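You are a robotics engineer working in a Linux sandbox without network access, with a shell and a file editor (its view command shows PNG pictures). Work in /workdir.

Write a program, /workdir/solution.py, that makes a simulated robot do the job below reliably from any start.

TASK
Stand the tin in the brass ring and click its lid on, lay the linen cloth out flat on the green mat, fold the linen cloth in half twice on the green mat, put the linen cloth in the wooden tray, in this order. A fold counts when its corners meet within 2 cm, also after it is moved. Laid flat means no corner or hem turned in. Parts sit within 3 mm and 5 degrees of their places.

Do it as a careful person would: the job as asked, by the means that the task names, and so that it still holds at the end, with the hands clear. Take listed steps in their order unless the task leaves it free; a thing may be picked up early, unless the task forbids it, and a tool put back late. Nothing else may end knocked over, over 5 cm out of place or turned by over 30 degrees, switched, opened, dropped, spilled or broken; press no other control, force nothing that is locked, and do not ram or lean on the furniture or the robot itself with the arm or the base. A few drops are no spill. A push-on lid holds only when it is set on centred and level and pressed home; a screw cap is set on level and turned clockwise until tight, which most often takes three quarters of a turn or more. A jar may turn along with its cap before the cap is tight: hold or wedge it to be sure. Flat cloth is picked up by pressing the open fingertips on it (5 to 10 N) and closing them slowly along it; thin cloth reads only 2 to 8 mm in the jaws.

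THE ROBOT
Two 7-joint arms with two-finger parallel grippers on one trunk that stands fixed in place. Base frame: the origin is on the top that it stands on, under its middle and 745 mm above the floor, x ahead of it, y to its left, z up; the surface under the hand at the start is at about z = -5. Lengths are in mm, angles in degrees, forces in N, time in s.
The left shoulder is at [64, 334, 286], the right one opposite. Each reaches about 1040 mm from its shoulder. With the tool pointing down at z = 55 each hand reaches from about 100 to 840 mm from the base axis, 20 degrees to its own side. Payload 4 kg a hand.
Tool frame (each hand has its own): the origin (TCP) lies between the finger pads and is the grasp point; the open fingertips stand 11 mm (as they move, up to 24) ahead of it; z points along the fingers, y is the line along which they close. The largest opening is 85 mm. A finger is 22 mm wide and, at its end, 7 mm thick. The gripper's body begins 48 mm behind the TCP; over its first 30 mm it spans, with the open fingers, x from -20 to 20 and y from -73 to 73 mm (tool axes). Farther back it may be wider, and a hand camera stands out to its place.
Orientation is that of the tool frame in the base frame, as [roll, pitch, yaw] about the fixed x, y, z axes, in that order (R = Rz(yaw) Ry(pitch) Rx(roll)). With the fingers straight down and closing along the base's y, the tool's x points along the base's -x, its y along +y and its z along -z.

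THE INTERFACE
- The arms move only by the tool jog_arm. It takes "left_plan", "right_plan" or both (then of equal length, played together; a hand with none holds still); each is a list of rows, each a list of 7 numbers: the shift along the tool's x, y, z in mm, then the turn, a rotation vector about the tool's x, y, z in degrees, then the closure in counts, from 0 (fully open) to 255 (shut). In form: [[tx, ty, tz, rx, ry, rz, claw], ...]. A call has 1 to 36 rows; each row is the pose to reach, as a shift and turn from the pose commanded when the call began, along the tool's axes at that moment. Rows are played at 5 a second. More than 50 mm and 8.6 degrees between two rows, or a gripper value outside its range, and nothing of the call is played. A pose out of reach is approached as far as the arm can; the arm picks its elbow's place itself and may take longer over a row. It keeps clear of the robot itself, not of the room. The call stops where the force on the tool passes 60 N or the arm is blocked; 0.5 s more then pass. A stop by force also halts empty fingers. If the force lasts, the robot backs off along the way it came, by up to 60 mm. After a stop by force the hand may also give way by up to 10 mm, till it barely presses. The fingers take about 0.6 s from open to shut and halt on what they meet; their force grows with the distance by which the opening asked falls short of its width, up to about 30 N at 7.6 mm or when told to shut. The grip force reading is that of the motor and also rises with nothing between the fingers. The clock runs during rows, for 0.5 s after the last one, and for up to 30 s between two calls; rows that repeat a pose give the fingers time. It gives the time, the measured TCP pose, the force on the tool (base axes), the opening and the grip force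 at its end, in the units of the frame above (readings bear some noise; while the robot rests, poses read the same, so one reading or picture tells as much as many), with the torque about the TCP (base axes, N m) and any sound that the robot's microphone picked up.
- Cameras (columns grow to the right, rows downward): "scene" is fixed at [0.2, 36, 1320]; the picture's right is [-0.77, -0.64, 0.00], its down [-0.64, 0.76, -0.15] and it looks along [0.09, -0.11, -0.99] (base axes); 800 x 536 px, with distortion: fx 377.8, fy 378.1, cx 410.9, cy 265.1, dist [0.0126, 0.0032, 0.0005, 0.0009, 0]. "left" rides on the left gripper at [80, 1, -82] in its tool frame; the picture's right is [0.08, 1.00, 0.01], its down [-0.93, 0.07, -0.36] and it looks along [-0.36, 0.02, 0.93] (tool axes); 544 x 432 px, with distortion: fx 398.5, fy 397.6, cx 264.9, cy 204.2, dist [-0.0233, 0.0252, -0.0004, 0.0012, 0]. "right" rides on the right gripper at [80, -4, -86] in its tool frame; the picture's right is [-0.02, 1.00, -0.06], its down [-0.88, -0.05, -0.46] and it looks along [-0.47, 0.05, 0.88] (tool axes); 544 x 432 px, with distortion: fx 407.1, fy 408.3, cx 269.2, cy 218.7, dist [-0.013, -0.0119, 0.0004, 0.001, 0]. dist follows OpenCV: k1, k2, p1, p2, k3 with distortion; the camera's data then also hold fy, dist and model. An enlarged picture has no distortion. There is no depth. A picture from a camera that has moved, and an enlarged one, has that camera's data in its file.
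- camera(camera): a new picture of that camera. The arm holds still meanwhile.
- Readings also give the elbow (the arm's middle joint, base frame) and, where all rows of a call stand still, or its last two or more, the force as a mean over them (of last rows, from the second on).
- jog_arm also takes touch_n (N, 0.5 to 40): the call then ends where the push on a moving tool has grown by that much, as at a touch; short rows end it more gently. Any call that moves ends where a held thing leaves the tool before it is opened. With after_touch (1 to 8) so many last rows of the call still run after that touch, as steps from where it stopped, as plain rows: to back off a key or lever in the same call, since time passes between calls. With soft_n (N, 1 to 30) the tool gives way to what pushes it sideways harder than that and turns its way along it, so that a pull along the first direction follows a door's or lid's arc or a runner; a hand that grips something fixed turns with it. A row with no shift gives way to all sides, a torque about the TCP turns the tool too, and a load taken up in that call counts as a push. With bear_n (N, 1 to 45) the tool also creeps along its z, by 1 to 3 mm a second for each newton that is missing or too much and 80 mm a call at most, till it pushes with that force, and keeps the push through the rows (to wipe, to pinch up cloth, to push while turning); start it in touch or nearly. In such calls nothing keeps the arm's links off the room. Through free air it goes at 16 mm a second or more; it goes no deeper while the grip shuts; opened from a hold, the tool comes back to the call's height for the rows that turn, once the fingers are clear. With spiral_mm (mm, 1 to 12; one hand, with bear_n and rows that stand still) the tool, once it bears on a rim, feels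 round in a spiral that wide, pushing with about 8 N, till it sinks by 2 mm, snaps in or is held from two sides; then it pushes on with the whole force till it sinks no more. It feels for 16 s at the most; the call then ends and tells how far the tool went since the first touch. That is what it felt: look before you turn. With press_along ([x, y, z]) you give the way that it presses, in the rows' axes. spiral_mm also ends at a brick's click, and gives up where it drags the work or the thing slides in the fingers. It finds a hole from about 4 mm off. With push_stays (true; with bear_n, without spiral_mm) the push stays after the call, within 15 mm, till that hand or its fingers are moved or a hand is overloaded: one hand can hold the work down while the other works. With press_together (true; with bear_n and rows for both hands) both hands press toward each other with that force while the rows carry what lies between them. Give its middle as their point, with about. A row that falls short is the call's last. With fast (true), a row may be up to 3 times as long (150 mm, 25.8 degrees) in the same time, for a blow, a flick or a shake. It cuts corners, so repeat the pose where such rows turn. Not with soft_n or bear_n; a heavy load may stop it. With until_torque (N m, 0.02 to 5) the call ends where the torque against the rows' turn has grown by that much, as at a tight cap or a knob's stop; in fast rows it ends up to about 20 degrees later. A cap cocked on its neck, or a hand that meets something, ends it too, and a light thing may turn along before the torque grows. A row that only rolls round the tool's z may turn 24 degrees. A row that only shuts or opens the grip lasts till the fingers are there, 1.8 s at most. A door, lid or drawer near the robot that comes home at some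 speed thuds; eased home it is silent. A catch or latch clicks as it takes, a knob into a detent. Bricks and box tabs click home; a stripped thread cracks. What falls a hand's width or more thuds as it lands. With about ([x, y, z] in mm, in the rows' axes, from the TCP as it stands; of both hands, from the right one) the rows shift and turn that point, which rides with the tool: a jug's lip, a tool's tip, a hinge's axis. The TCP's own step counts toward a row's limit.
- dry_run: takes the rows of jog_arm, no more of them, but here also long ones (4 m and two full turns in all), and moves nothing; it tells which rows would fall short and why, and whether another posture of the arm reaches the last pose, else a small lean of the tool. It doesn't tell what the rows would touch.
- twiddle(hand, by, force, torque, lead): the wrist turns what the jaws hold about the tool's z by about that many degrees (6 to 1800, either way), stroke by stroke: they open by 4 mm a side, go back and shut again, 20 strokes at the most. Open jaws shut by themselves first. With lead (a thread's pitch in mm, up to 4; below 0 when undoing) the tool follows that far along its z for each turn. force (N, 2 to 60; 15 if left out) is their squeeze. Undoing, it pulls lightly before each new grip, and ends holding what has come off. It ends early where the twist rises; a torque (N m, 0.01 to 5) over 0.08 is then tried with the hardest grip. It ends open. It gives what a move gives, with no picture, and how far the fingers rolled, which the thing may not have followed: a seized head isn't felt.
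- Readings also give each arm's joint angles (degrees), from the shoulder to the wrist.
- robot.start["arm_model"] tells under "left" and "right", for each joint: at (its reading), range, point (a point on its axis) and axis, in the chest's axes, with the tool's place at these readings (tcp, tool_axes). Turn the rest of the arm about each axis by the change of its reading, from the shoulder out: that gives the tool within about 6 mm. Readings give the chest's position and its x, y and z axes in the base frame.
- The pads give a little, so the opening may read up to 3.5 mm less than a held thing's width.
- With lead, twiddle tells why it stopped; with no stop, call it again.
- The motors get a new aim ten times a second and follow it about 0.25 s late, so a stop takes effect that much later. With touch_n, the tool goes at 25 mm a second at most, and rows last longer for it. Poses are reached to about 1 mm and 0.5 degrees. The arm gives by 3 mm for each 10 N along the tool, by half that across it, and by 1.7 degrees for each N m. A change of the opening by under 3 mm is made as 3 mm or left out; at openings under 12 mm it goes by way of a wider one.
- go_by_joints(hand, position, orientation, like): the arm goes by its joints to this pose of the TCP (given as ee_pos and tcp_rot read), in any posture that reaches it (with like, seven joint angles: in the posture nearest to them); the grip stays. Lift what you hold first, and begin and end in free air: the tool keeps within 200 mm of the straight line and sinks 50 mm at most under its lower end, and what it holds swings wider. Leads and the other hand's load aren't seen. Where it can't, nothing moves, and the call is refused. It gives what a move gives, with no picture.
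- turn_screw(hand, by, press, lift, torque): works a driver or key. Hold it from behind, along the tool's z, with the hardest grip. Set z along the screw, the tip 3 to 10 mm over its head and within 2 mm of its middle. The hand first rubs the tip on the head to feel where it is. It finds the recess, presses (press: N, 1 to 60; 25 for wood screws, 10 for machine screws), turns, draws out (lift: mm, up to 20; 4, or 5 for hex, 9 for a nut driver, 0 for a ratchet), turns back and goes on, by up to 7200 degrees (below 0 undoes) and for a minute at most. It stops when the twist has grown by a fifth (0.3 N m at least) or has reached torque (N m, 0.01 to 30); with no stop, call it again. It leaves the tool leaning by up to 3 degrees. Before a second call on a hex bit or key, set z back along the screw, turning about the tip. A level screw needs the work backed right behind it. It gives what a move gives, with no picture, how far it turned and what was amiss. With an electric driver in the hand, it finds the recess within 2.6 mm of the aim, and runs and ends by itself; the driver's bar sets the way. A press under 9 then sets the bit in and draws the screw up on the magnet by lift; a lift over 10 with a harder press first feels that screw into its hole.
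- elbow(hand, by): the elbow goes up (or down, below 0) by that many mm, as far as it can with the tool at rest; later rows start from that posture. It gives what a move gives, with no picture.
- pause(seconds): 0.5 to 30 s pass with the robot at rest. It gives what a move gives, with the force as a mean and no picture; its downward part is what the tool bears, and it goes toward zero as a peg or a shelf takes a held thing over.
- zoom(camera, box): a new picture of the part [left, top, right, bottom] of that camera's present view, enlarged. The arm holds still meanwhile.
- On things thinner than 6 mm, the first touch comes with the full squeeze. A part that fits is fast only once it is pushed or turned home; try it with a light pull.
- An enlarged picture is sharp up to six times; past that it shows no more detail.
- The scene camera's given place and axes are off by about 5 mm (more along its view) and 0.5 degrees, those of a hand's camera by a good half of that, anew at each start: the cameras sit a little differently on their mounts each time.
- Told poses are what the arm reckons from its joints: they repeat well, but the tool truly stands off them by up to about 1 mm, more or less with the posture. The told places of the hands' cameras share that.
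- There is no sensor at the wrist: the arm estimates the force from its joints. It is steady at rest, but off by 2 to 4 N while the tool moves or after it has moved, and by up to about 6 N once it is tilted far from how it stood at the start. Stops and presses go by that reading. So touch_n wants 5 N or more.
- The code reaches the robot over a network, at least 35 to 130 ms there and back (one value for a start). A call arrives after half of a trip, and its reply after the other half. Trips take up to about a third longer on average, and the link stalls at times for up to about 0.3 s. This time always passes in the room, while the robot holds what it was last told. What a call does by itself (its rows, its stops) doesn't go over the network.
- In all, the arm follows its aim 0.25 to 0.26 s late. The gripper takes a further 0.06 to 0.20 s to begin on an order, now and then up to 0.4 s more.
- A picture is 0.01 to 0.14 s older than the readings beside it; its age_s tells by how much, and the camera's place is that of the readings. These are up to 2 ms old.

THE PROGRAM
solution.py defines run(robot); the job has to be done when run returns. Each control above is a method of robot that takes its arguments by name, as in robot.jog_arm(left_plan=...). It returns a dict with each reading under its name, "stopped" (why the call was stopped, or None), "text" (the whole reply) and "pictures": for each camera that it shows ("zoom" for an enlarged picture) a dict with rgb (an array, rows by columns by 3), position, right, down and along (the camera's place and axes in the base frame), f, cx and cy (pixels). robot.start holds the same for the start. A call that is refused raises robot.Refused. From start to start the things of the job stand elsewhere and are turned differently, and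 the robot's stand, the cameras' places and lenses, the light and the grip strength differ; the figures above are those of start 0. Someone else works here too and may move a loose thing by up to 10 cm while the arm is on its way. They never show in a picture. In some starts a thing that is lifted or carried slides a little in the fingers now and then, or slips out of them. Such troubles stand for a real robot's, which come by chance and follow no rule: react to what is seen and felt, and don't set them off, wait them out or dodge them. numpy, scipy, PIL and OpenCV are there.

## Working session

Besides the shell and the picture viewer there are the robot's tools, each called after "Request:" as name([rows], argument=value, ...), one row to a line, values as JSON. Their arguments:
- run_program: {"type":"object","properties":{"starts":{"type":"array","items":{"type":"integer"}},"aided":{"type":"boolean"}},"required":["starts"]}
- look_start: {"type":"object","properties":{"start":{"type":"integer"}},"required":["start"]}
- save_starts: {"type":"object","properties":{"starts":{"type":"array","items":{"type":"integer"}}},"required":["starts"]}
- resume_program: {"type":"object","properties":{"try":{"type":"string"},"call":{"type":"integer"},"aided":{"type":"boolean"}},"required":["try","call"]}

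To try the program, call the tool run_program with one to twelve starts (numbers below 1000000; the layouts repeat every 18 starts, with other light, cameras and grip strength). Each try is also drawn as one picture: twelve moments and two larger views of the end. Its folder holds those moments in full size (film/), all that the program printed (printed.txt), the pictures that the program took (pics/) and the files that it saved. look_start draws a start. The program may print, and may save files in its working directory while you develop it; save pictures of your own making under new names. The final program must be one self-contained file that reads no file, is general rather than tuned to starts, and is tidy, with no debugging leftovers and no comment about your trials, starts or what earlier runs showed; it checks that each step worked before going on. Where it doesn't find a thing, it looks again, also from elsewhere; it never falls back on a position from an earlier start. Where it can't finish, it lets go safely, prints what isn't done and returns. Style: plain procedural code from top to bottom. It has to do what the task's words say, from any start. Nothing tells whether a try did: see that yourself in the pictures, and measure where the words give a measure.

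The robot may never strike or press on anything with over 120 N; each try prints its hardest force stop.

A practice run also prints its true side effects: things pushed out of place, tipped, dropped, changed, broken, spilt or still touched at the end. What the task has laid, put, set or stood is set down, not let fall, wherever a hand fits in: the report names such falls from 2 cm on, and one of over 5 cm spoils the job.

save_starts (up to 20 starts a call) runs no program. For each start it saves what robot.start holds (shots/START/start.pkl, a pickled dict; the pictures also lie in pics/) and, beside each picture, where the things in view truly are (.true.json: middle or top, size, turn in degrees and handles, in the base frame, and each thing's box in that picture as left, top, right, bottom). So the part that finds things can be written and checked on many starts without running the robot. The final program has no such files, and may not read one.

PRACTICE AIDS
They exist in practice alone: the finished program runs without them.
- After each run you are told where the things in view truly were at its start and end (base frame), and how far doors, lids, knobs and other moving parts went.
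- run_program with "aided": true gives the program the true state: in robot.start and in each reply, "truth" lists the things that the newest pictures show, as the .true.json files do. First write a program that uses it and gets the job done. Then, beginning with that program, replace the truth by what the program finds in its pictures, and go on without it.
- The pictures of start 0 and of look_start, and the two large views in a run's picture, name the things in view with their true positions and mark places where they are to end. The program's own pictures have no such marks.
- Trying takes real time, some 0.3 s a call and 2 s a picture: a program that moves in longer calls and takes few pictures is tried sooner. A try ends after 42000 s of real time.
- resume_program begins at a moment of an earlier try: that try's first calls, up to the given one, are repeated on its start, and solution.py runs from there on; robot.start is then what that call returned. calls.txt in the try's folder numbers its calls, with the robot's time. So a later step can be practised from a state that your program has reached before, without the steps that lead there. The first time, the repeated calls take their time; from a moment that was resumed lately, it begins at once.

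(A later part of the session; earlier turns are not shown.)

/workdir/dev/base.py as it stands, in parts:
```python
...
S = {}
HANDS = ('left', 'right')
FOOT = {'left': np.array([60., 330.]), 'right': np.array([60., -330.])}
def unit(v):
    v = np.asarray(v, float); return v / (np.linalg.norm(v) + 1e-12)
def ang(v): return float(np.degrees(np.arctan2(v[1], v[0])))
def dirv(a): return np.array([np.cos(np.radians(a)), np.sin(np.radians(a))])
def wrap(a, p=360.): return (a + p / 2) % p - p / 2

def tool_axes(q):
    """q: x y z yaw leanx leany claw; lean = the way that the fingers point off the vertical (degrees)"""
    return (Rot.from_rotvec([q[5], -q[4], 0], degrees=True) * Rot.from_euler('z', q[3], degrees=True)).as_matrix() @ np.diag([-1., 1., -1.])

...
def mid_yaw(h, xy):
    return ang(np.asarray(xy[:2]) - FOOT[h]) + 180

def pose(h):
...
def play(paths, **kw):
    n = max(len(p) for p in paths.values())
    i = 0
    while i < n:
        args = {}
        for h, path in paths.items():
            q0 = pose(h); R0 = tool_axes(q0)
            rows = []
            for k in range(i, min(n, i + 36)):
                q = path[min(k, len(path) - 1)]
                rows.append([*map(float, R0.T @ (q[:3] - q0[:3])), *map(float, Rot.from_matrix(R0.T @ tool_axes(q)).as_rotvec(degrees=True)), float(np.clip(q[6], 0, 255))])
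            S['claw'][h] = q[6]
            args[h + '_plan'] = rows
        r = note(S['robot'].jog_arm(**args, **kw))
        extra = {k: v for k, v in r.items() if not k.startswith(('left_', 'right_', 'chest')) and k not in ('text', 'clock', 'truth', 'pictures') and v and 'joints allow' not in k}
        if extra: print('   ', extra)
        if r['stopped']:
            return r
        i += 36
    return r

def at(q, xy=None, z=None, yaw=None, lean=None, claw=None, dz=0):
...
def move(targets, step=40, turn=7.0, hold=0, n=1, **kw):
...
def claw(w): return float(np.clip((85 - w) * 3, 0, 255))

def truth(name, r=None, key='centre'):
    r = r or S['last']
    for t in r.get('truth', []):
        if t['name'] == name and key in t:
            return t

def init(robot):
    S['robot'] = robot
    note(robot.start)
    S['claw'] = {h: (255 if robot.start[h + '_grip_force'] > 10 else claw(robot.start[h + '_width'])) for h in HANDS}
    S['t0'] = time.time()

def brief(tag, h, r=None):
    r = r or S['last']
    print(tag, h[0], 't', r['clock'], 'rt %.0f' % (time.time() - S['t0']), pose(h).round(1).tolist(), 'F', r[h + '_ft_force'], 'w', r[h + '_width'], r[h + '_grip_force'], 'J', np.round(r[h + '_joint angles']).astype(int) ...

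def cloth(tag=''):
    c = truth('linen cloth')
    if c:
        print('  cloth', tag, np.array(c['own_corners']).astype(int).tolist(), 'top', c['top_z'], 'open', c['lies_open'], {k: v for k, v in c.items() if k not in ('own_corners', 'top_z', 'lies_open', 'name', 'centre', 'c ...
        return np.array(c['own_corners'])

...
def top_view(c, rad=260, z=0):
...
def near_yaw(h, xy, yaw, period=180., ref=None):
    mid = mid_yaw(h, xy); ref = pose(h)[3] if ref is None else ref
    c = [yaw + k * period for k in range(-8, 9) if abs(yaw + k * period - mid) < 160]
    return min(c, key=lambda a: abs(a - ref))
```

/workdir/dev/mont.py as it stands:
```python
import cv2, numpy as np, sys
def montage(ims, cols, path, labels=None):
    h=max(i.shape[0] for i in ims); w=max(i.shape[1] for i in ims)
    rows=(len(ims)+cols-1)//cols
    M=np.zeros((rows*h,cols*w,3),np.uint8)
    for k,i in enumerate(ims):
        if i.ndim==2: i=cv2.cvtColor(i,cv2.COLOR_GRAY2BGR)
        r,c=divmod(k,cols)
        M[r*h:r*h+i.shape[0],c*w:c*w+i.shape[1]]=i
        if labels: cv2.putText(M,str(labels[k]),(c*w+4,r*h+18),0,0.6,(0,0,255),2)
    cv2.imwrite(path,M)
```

View /workdir/out/m1.png

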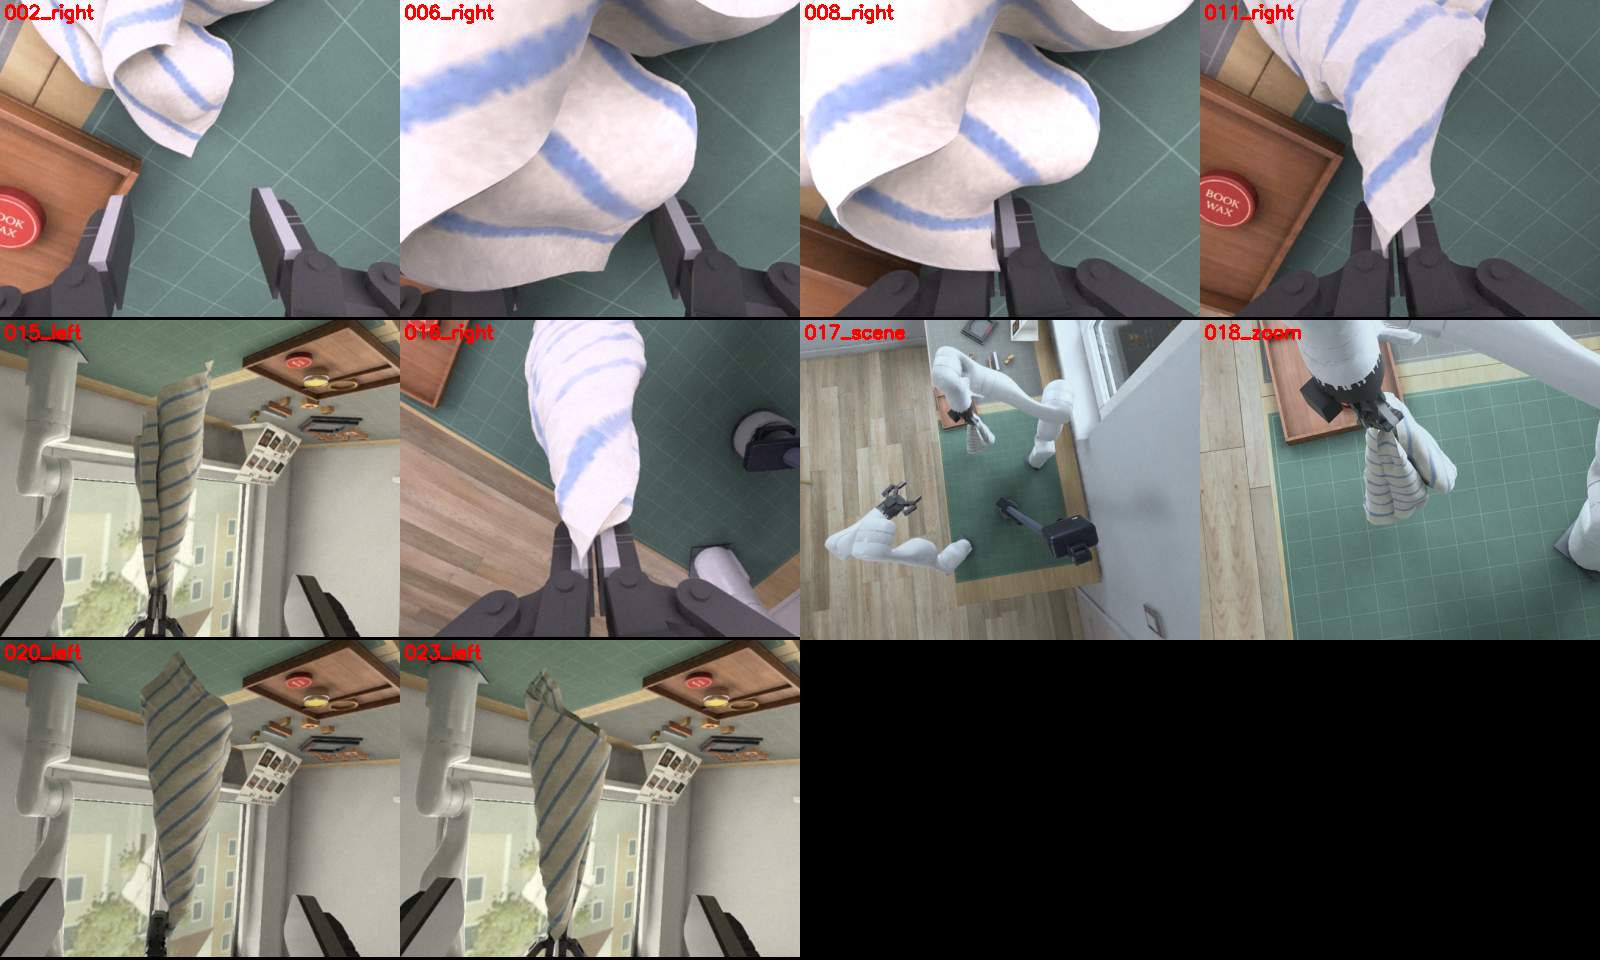

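```bash
cd /workdir; cat > dev/aid.py <<'E'
def frame():
    m = truth('green mat', key='top'); t = truth('wooden tray')
    u = dirv(m['yaw']); v = dirv(m['yaw'] - 90)
    S['u'], S['v'] = u, v
    S['front'] = np.dot(m['top'][:2], v) + 340
    box = cv2.boxPoints((tuple(t['centre'][:2]), tuple(t['size'][:2]), t['yaw']))
    S['end'] = (box @ u).max()
    S['z0'] = m['top'][2]
    print('frame', m['yaw'], S['front'], S['end'])
def W(a, b): return S['u'] * a + S['v'] * b

def pinch(h, g, yaw, w=40, n=6, force=6, zs=45):
    z0 = S['z0']
    move({h: [at(h, g, max(120, min(pose(h)[2], 150)), yaw, claw=claw(w), lean=[0, 0]), at(h, g, z0 + zs, yaw, claw=claw(w), lean=[0, 0])]})
    move({h: at(h, g, z0 + 22)}, step=10)
    move({h: at(h)}, n=3, bear_n=force); brief('down', h)
    move({h: at(h, claw=255)}, n=n, hold=1, bear_n=force); brief('pinch', h)

def park(h):
    xy = {'left': [430, 300], 'right': [480, -520]}[h]
    q = pose(h); m = mid_yaw(h, xy)
    return [at(h, z=max(q[2], 120)), at(h, xy, 280, np.clip(q[3], m - 140, m + 140), lean=[0, 0])]
E
cat > dev/e3.py <<'E'
def run(robot):
    init(robot); frame()
    C = cloth(); z0 = S['z0']; cen = np.array(truth('linen cloth')['centre'])
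    u, v, F, E = S['u'], S['v'], S['front'], S['end']
    c = C[1]; inward = unit(cen[:2] - c[:2])
    g = c[:2] + inward * 20
    move({'left': park('left')})
    pinch('right', g, near_yaw('right', g, ang(inward)), 50)
    e = max(E + 50, -540)
    a, b = W(e + 520, F - 130), W(e, F - 130)
    q = pose('right')
    move({'right': [at(q, z=250), at(q, g + u * 80, z=450), at(q, a, z=450)]}, step=35); cloth('hang')
    move({'right': [at(q, b + u * 90, z=70), at(q, b, z=z0 + 40)]}, step=30); C = cloth('dragged')
    top_view(W(-280, F - 170), 280)
    k = 3; inward = unit(b - C[k][:2]); g = C[k][:2] + inward * 20
    pinch('left', g, near_yaw('left', g, ang(-u), 360))
    move({'right': at('right', yaw=near_yaw('right', b, ang(u), 360))})
    mid = e + 215
    ql, qr = at('left', W(mid + 150, F - 280), 300), at('right', W(mid - 150, F - 280), 300)
    move({'left': ql, 'right': qr}, step=35); brief('up', 'left'); brief('up', 'right')
    move({'left': at(ql, W(mid + 230, F - 280)), 'right': at(qr, W(mid - 230, F - 280))}, step=5, touch_n=5); brief('taut', 'left'); brief('taut', 'right')
    d = np.linalg.norm(pose('left')[:2] - pose('right')[:2]); print('span', d); cloth('taut')
    top_view(W(-280, F - 170), 330, 100); robot.camera(camera='left')
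    d = d / 2 - 5
    move({'left': [at(ql, W(mid + d, F - 280), 230), at(ql, W(mid + d, F - 80), 50), at(ql, W(mid + d, F - 30), z0 + 28)],
          'right': [at(qr, W(mid - d, F - 280), 230), at(qr, W(mid - d, F - 80), 50), at(qr, W(mid - d, F - 30), z0 + 28)]}, step=25)
    move({h: at(h, claw=claw(40)) for h in HANDS}, n=3)
    move({h: park(h) for h in HANDS}); cloth('laid'); brief('end', 'right')
    top_view(W(-280, F - 170), 280)
E
sed -i "s/if extra: print('   ', extra)/if extra: print('   ', str(extra)[:160])/" dev/base.py
cat dev/base.py dev/aid.py dev/e3.py > solution.py
```

```text
(no output)
```

Request:
run_program(starts=[0,4,10,12], aided=true)

```text
start 0: the program crashed; ended at 29 s after 9 calls; force stops 0; side effects: linen is still touched; picture: runs/004_start0/film.png
truly, at the start (base frame, mm): wooden tray middle [666.0, -292.0, 7.0], turned 144.0 degrees; wax tin middle [653.0, -318.0, 16.0], turned 144.0 degrees; tin lid middle [590.0, -261.0, 7.0], turned 144.0 degrees; linen cloth middle [444.0, -433.0, 14.0], its own corners [[457.0, -403.0, -5.0], [445.0, -303.0, 8.0], [365.0, -499.0, -5.0], [478.0, -511.0, -5.0]], 28% lying open; green mat top [101.0, -75.0, -5.0], turned 139.0 degrees; wooden tray top [635.0, -269.0, 1.0], turned 144.0 degrees; letter i block middle [655.0, -537.0, 6.0], turned 164.0 degrees; wooden reglet middle [666.0, -614.0, 6.0], turned 139.0 degrees; metal furniture bar middle [660.0, -664.0, 6.0], turned 141.0 degrees; spring quoin middle [606.0, -728.0, 12.0], turned 87.0 degrees; star block middle [728.0, -530.0, 6.0], turned 172.0 degrees
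truly, at the end (base frame, mm): wooden tray middle [666.0, -292.0, 7.0], turned 144.0 degrees; wax tin middle [653.0, -318.0, 16.0], turned 144.0 degrees; tin lid middle [590.0, -261.0, 7.0], turned 144.0 degrees; linen cloth middle [387.0, -47.0, 2.0], its own corners [[303.0, 25.0, -3.0], [513.0, -135.0, 21.0], [327.0, -38.0, -2.0], [286.0, 131.0, 3.0]], 40% lying open; green mat top [101.0, -75.0, -5.0], turned 139.0 degrees; star block middle [728.0, -530.0, 6.0], turned 172.0 degrees
frame 139.0 349.6587434113333 -536.378721583976
  cloth  [[457, -403, -5], [445, -303, 8], [365, -499, -5], [478, -511, -5]] top 70.0 open 0.28 {}
down r t 8.6 rt 10 [445.5, -323.2, 15.6, 89.5, -0.1, 0.1, 105.0] F [-1.5, -0.6, 7.2] w 50.4 1.2 J [12, 39, 16, 119, -25, 25, -68]
pinch r t 16.6 rt 29 [446.3, -322.7, 18.8, 89.5, 0.1, -0.0, 255.0] F [0.0, -0.1, 5.8] w 1.7 25.5 J [13, 39, 17, 119, -24, 26, -68]
  cloth hang [[96, 236, 145], [117, 204, 434], [113, 182, 175], [149, 178, 24]] top 459.0 open 0.13 {}
  cloth dragged [[303, 25, -3], [513, -135, 21], [327, -38, -2], [286, 131, 3]] top 46.0 open 0.4 {}
Traceback (most recent call last):
  File "solution.py", line 166, in run
    pinch('left', g, near_yaw('left', g, ang(-u), 360))
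                     ~~~~~~~~^^^^^^^^^^^^^^^^^^^^^^^^^
  File "solution.py", line 128, in near_yaw
    return min(c, key=lambda a: abs(a - ref))
ValueError: min() iterable argument is empty

start 4: the program crashed; ended at 27 s after 9 calls; force stops 0; side effects: linen is still touched; picture: runs/004_start4/film.png
truly, at the start (base frame, mm): wooden tray middle [644.0, -445.0, 6.0], turned 128.0 degrees; wax tin middle [623.0, -469.0, 16.0], turned 128.0 degrees; tin lid middle [576.0, -392.0, 6.0], turned 128.0 degrees; linen cloth middle [450.0, -635.0, 16.0], its own corners [[475.0, -615.0, -6.0], [486.0, -520.0, 1.0], [343.0, -680.0, -6.0], [489.0, -713.0, -6.0]], 25% lying open; green mat top [128.0, -130.0, -6.0], turned 129.0 degrees; wooden tray top [619.0, -413.0, 0.0], turned 128.0 degrees; letter i block middle [558.0, -634.0, 5.0], turned 102.0 degrees; metal furniture bar middle [517.0, -777.0, 4.0], turned 118.0 degrees; spring quoin middle [460.0, -862.0, 10.0], turned 130.0 degrees; star block middle [663.0, -690.0, 4.0], turned 137.0 degrees
truly, at the end (base frame, mm): wooden tray middle [644.0, -445.0, 6.0], turned 128.0 degrees; wax tin middle [623.0, -469.0, 16.0], turned 128.0 degrees; tin lid middle [576.0, -392.0, 6.0], turned 128.0 degrees; linen cloth middle [385.0, -172.0, 9.0], its own corners [[367.0, -61.0, -6.0], [524.0, -252.0, 24.0], [403.0, -99.0, -5.0], [291.0, -49.0, -2.0]], 26% lying open; green mat top [128.0, -130.0, -6.0], turned 129.0 degrees; wooden tray top [619.0, -413.0, 0.0], turned 128.0 degrees; letter i block middle [558.0, -634.0, 5.0], turned 102.0 degrees; star block middle [663.0, -690.0, 4.0], turned 137.0 degrees
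frame 129.0 357.6630322300134 -590.5159536947002
  cloth  [[475, -615, -6], [486, -520, 1], [343, -680, -6], [489, -713, -6]] top 73.0 open 0.25 {}
down r t 8.5 rt 9 [480.2, -539.7, 15.4, 72.6, -0.3, 0.1, 105.0] F [-0.3, 2.0, 7.5] w 50.8 1.9 J [-23, 45, 6, 102, -7, 34, -74]
pinch r t 12.5 rt 20 [479.6, -539.6, 18.0, 72.4, -0.2, -0.2, 255.0] F [-0.2, 2.8, 6.9] w 1.5 43.1 J [-23, 44, 6, 102, -7, 34, -75]
  cloth hang [[190, 113, 148], [195, 149, 438], [197, 112, 198], [185, 25, 54]] top 471.0 open 0.12 {}
  cloth dragged [[367, -61, -6], [524, -252, 24], [403, -99, -5], [291, -49, -2]] top 58.0 open 0.26 {}
Traceback (most recent call last):
  File "solution.py", line 166, in run
    pinch('left', g, near_yaw('left', g, ang(-u), 360))
                     ~~~~~~~~^^^^^^^^^^^^^^^^^^^^^^^^^
  File "solution.py", line 128, in near_yaw
    return min(c, key=lambda a: abs(a - ref))
ValueError: min() iterable argument is empty

start 10: the program crashed; ended at 29 s after 9 calls; force stops 0; side effects: linen is still touched; picture: runs/004_start10/film.png
truly, at the start (base frame, mm): wooden tray middle [495.0, -425.0, 12.0], turned 128.0 degrees; wax tin middle [474.0, -448.0, 21.0], turned 128.0 degrees; tin lid middle [428.0, -372.0, 12.0], turned 128.0 degrees; linen cloth middle [252.0, -601.0, 22.0], its own corners [[280.0, -612.0, 0.0], [328.0, -510.0, 14.0], [151.0, -623.0, 0.0], [274.0, -681.0, 0.0]], 23% lying open; green mat top [24.0, -88.0, -1.0], turned 123.0 degrees; wooden tray top [471.0, -393.0, 6.0], turned 128.0 degrees; letter i block middle [406.0, -661.0, 11.0], turned 155.0 degrees; wooden reglet middle [387.0, -721.0, 9.0], turned 147.0 degrees; star block middle [502.0, -705.0, 11.0], turned 101.0 degrees; spring quoin middle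 [308.0, -780.0, 17.0], turned 109.0 degrees
truly, at the end (base frame, mm): wooden tray middle [495.0, -425.0, 12.0], turned 128.0 degrees; wax tin middle [474.0, -448.0, 21.0], turned 128.0 degrees; tin lid middle [428.0, -372.0, 12.0], turned 128.0 degrees; linen cloth middle [273.0, -191.0, 19.0], its own corners [[386.0, -119.0, 47.0], [391.0, -227.0, 41.0], [199.0, -74.0, 0.0], [146.0, -72.0, 5.0]], 36% lying open; green mat top [24.0, -88.0, -1.0], turned 123.0 degrees; wooden tray top [471.0, -393.0, 6.0], turned 128.0 degrees; letter i block middle [406.0, -661.0, 11.0], turned 155.0 degrees
frame 123.0 312.1998585493678 -461.2495982676065
  cloth  [[280, -612, 0], [328, -510, 14], [151, -623, 0], [274, -681, 0]] top 67.0 open 0.23 {}
down r t 8.3 rt 10 [316.1, -525.3, 20.1, 50.1, -0.1, -0.1, 105.0] F [-1.6, 0.6, 8.9] w 50.7 1.6 J [-27, 35, 15, 130, -28, 18, -64]
pinch r t 16.1 rt 32 [316.0, -525.8, 23.4, 50.1, -0.0, 0.0, 255.0] F [-0.1, 0.2, 7.5] w 2.5 11.0 J [-26, 34, 15, 130, -28, 18, -64]
    {'right hand out of reach, approached as far as the arm can': 'row 32 (row 32: joint 6, 7 at its end (1 is at the shoulder); short by 24.0 mm and 0.0 degrees)'}
  cloth hang [[119, 114, 279], [131, 119, 450], [66, 115, 218], [86, 42, 128]] top 481.0 open 0.15 {}
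  cloth dragged [[386, -119, 47], [391, -227, 41], [199, -74, 0], [146, -72, 5]] top 82.0 open 0.36 {}
Traceback (most recent call last):
  File "solution.py", line 166, in run
    pinch('left', g, near_yaw('left', g, ang(-u), 360))
                     ~~~~~~~~^^^^^^^^^^^^^^^^^^^^^^^^^
  File "solution.py", line 128, in near_yaw
    return min(c, key=lambda a: abs(a - ref))
ValueError: min() iterable argument is empty

start 12: the program crashed; ended at 43 s after 9 calls; force stops 0; side effects: linen is still touched; picture: runs/004_start12/film.png
truly, at the start (base frame, mm): wooden tray middle [540.0, -444.0, 5.0], turned 124.0 degrees; wax tin middle [518.0, -465.0, 14.0], turned 124.0 degrees; tin lid middle [478.0, -388.0, 5.0], turned 124.0 degrees; linen cloth middle [331.0, -637.0, 13.0], its own corners [[353.0, -601.0, -6.0], [351.0, -508.0, 10.0], [254.0, -707.0, 6.0], [360.0, -739.0, -6.0]], 28% lying open; green mat top [35.0, -116.0, -7.0], turned 128.0 degrees; wooden tray top [518.0, -412.0, -1.0], turned 124.0 degrees; letter i block middle [470.0, -654.0, 5.0], turned 130.0 degrees; metal furniture bar middle [431.0, -726.0, 3.0], turned 118.0 degrees; star block middle [573.0, -693.0, 6.0], turned 163.0 degrees; wooden reglet middle [504.0, -770.0, 3.0], turned 115.0 degrees; spring quoin middle [419.0, -870.0, 10.0], turned 138.0 degrees
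truly, at the end (base frame, mm): wooden tray middle [540.0, -444.0, 5.0], turned 124.0 degrees; tin lid middle [478.0, -388.0, 5.0], turned 124.0 degrees; linen cloth middle [306.0, -147.0, 0.0], its own corners [[233.0, -81.0, -6.0], [428.0, -252.0, 22.0], [216.0, -118.0, 1.0], [216.0, 37.0, 7.0]], 51% lying open; green mat top [35.0, -116.0, -7.0], turned 128.0 degrees; letter i block middle [470.0, -654.0, 5.0], turned 130.0 degrees; star block middle [573.0, -693.0, 6.0], turned 163.0 degrees
frame 128.0 296.1636452384589 -524.6773821845293
  cloth  [[353, -601, -6], [351, -508, 10], [254, -707, 6], [360, -739, -6]] top 61.0 open 0.28 {}
down r t 8.6 rt 10 [347.8, -528.2, 13.7, 81.0, -0.1, 0.0, 105.0] F [0.6, 0.1, 4.6] w 50.1 0.4 J [-32, 37, 3, 125, -6, 18, -58]
pinch r t 30.1 rt 65 [348.0, -528.1, 17.2, 81.1, -0.1, 0.0, 255.0] F [-0.4, -0.1, 6.1] w 1.5 39.2 J [-32, 36, 3, 125, -6, 19, -58]
  cloth hang [[40, 149, 145], [105, 155, 435], [79, 127, 183], [116, 122, 30]] top 461.0 open 0.13 {}
  cloth dragged [[233, -81, -6], [428, -253, 22], [216, -118, 1], [216, 37, 7]] top 50.0 open 0.51 {}
Traceback (most recent call last):
  File "solution.py", line 166, in run
    pinch('left', g, near_yaw('left', g, ang(-u), 360))
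                     ~~~~~~~~^^^^^^^^^^^^^^^^^^^^^^^^^
  File "solution.py", line 128, in near_yaw
    return min(c, key=lambda a: abs(a - ref))
ValueError: min() iterable argument is empty
```

```bash
cd /workdir; cat > dev/multi.py <<'E'
import sys, glob, os, cv2
sys.path.insert(0,'/workdir/dev')
from mont import montage
n=int(sys.argv[1]); pats=sys.argv[2].split(','); cols=int(sys.argv[3]); W=1600//cols
ims=[];lab=[]
for d in sorted(glob.glob('/workdir/runs/*'))[-n:]:
    for f in sorted(sum([glob.glob(d+'/pics/*_%s.png'%p) for p in pats],[])):
        if os.path.basename(f).startswith('000'): continue
        i=cv2.imread(f)
        if i.shape[1]>1.3*i.shape[0]: i=i[:, (i.shape[1]-int(i.shape[0]*1.25))//2:(i.shape[1]+int(i.shape[0]*1.25))//2]
        ims.append(cv2.resize(i,(W,int(i.shape[0]*W/i.shape[1])),interpolation=cv2.INTER_AREA)); lab.append(os.path.basename(d)+' '+os.path.basename(f)[:-4])
montage(ims,cols,'/workdir/out/m1.png',lab)
E
python3 dev/multi.py 4 zoom,left 4
```

```text
(no output)
```

View /workdir/out/m1.png

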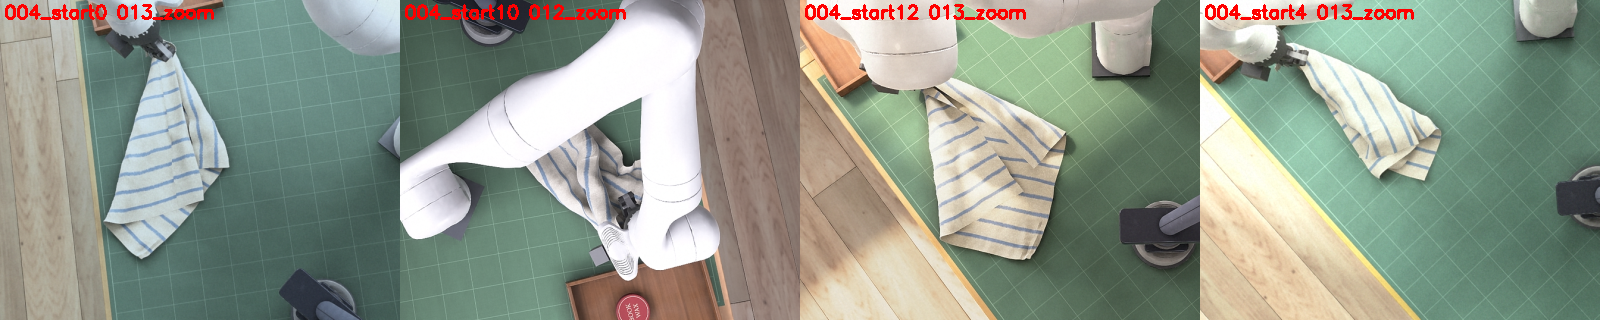

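```bash
cd /workdir
cat >> dev/base.py <<'E'

import builtins
_log = open('log.txt', 'a')
def print(*a):
    builtins.print(*a, file=_log, flush=True)

def swing(h, a, b):
    """way points from a to b round the arm's foot"""
    ra, rb = a[:2] - FOOT[h], b[:2] - FOOT[h]
    turn = wrap(ang(rb) - ang(ra))
    n = int(abs(turn) // 25) + 1
    out = []
    for t in np.arange(1, n + 1) / n:
        q = a + (b - a) * t
        q[:2] = FOOT[h] + dirv(ang(ra) + turn * t) * (np.linalg.norm(ra) * (1 - t) + np.linalg.norm(rb) * t)
        out.append(q)
    return out

def dense(start, points, step=40, turn=7.5):
    out = []
    for q in points:
        d = q - start
        m = max(1, int(np.ceil(np.linalg.norm(d[:3]) / step)), int(np.ceil((abs(d[3]) + np.linalg.norm(d[4:6])) / turn)))
        out += [start + d * (i + 1) / m for i in range(m)]
        start = q
    return out

def travel(goals, clear=110):
    paths = {}
    for h, b in goals.items():
        a = pose(h); top = S['z0'] + clear
        pts = [at(a, z=top)] if a[2] < top - 5 else []
        pts += swing(h, pts[-1] if pts else a, at(b, z=max(top, b[2])))
        if b[2] < top: pts.append(b)
        paths[h] = dense(a, pts, 70, 18)
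    return play(paths, fast=True)

def mount(h):
    if 'mount' + h not in S:
        pic = S['robot'].camera(camera=h)['pictures'][h]
        q = pose(h); R = tool_axes(q)
        m = dict(pic); m['position'] = R.T @ (pic['position'] - q[:3])
        for k in ('right', 'down', 'along'): m[k] = R.T @ pic[k]
        S['mount' + h] = m
    return S['mount' + h]

def view_pose(h, xy, height, yaw):
    m = mount(h)
    ray = unit(np.array([0, 0, 290.]) - m['position'])
    q = np.array([0, 0, 0, yaw, 0, 0, 0.])
    d = tool_axes(q) @ ray
    q[4:6] = -unit(d[:2]) * np.degrees(np.arccos(-d[2]))
    q[:3] = np.array([xy[0], xy[1], S['z0'] + height]) - tool_axes(q) @ m['position']
    return q

def snap(h, tag='', pic=None):
    if pic is None:
        r = S['robot'].camera(camera=h); pic = r['pictures'][h]
        if 'truth' in r: S['last']['truth'] = r['truth']
    S['n'] = S.get('n', 0) + 1
    pickle.dump(dict(pic=pic, cam=h, tag=tag, last={k: v for k, v in S['last'].items() if k != 'pictures'}, S={k: v for k, v in S.items() if k in ('u', 'v', 'front', 'end', 'z0')}), open('snap%02d.pkl' % S['n'], 'wb'))
    return pic
E
cat > dev/aid.py <<'E'
def frame():
    S['last']['truth'] = S['robot'].camera(camera='scene')['truth'] + S['robot'].camera(camera='right')['truth'] + S['robot'].camera(camera='left')['truth']
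    m = truth('green mat', key='top'); t = truth('wooden tray')
    u = dirv(m['yaw']); v = dirv(m['yaw'] - 90)
    S['u'], S['v'] = u, v
    S['front'] = np.dot(m['top'][:2], v) + 340
    box = cv2.boxPoints((tuple(t['centre'][:2]), tuple(t['size'][:2]), t['yaw']))
    S['end'] = (box @ u).max()
    S['z0'] = m['top'][2]
    S['bay'] = truth('wooden tray', key='top')
    print('frame', m['yaw'], S['front'], S['end'])
def W(a, b): return S['u'] * a + S['v'] * b

def tip(w): return float(np.interp(w, [0, 20, 35, 50, 70, 85], [24.3, 24.1, 23, 21, 16.5, 11]))

def pinch(goals, w=36, n=6):
    z0 = S['z0']
    travel({h: at(h, g, z0 + 60, yaw, claw=claw(w), lean=[0, 0]) for h, (g, yaw) in goals.items()})
    move({h: at(h, g, z0 + tip(w) + 7, yaw, lean=[0, 0]) for h, (g, yaw) in goals.items()}, step=12)
    zc = {}
    for h in goals:
        move({h: at(h, z=z0 + tip(w) - 6)}, step=2, touch_n=5); brief('down', h)
        zc[h] = pose(h)[2]
    play({h: [at(h, z=zc[h] - 1.8 + tip(x) - tip(w), claw=claw(x)) for x in [w, w, *np.linspace(w, 0, n + 1)[1:], 0]] for h in goals})
    for h in goals: brief('pinch', h)

def park(h):
    xy = {'left': [450, 330], 'right': [430, -560]}[h]
    q = pose(h); m = mid_yaw(h, xy)
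    return at(h, xy, 280, np.clip(q[3], m - 100, m + 100), lean=[0, 0])

def hang_drag(h, yaw, drop=450, carry=None):
    u, v, F, E, z0 = S['u'], S['v'], S['front'], S['end'], S['z0']
    e = max(E + 50, -540)
    a, b = W(e + drop + 50, F - 140), W(e, F - 160)
    q = pose(h)
    top = at(q, z=z0 + drop)
    if carry is not None: top[:2] = carry
    play({h: dense(q, [at(q, dz=60), top] + swing(h, top, at(top, a, yaw=yaw)), 45, 8)}); cloth('hang')
    move({h: [at(h, b + u * 90, z=70), at(h, b, z=z0 + 40)]}, step=35); brief('dragged', h)
    return cloth('dragged')
E
cat > dev/e4.py <<'E'
def run(robot):
    init(robot); frame()
    C = cloth(); z0 = S['z0']; cen = np.array(truth('linen cloth')['centre'])
    u, v, F, E = S['u'], S['v'], S['front'], S['end']
    e = max(E + 50, -540); mid = W(e + 220, F - 160)
    travel({'left': park('left'), 'right': view_pose('right', cen, 450, mid_yaw('right', cen) - 120)}); brief('view', 'right')
    snap('right', 'heap'); snap('scene', 'all', top_view([350, -250], 600))
    g = cen[:2] + u * 40
    pinch({'right': (g, mid_yaw('right', g))}, 50)
    hang_drag('right', 220, 380)
    move({'right': at('right', claw=0)})
    travel({'right': park('right')})
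    travel({'left': view_pose('left', mid, 580, ang(v))}); brief('view', 'left')
    snap('left', 'free'); C = cloth(); cen = np.array(truth('linen cloth')['centre'])
    k = np.argmax(C[:, :2] @ u); inward = unit(cen[:2] - C[k, :2]); g = C[k, :2] + inward * 20
    travel({'left': park('left')})
    pinch({'right': (g, near_yaw('right', g, ang(inward), 360))})
    for i, yaw in enumerate((310, 130, 220, 340)):
        hang_drag('right', yaw, carry=mid)
        travel({'left': view_pose('left', mid + u * 40, 560, ang(v))}); brief('view', 'left')
        snap('left', 'held')
        travel({'left': park('left')})
E
cat dev/base.py dev/aid.py dev/e4.py > solution.py
```

```text
(no output)
```

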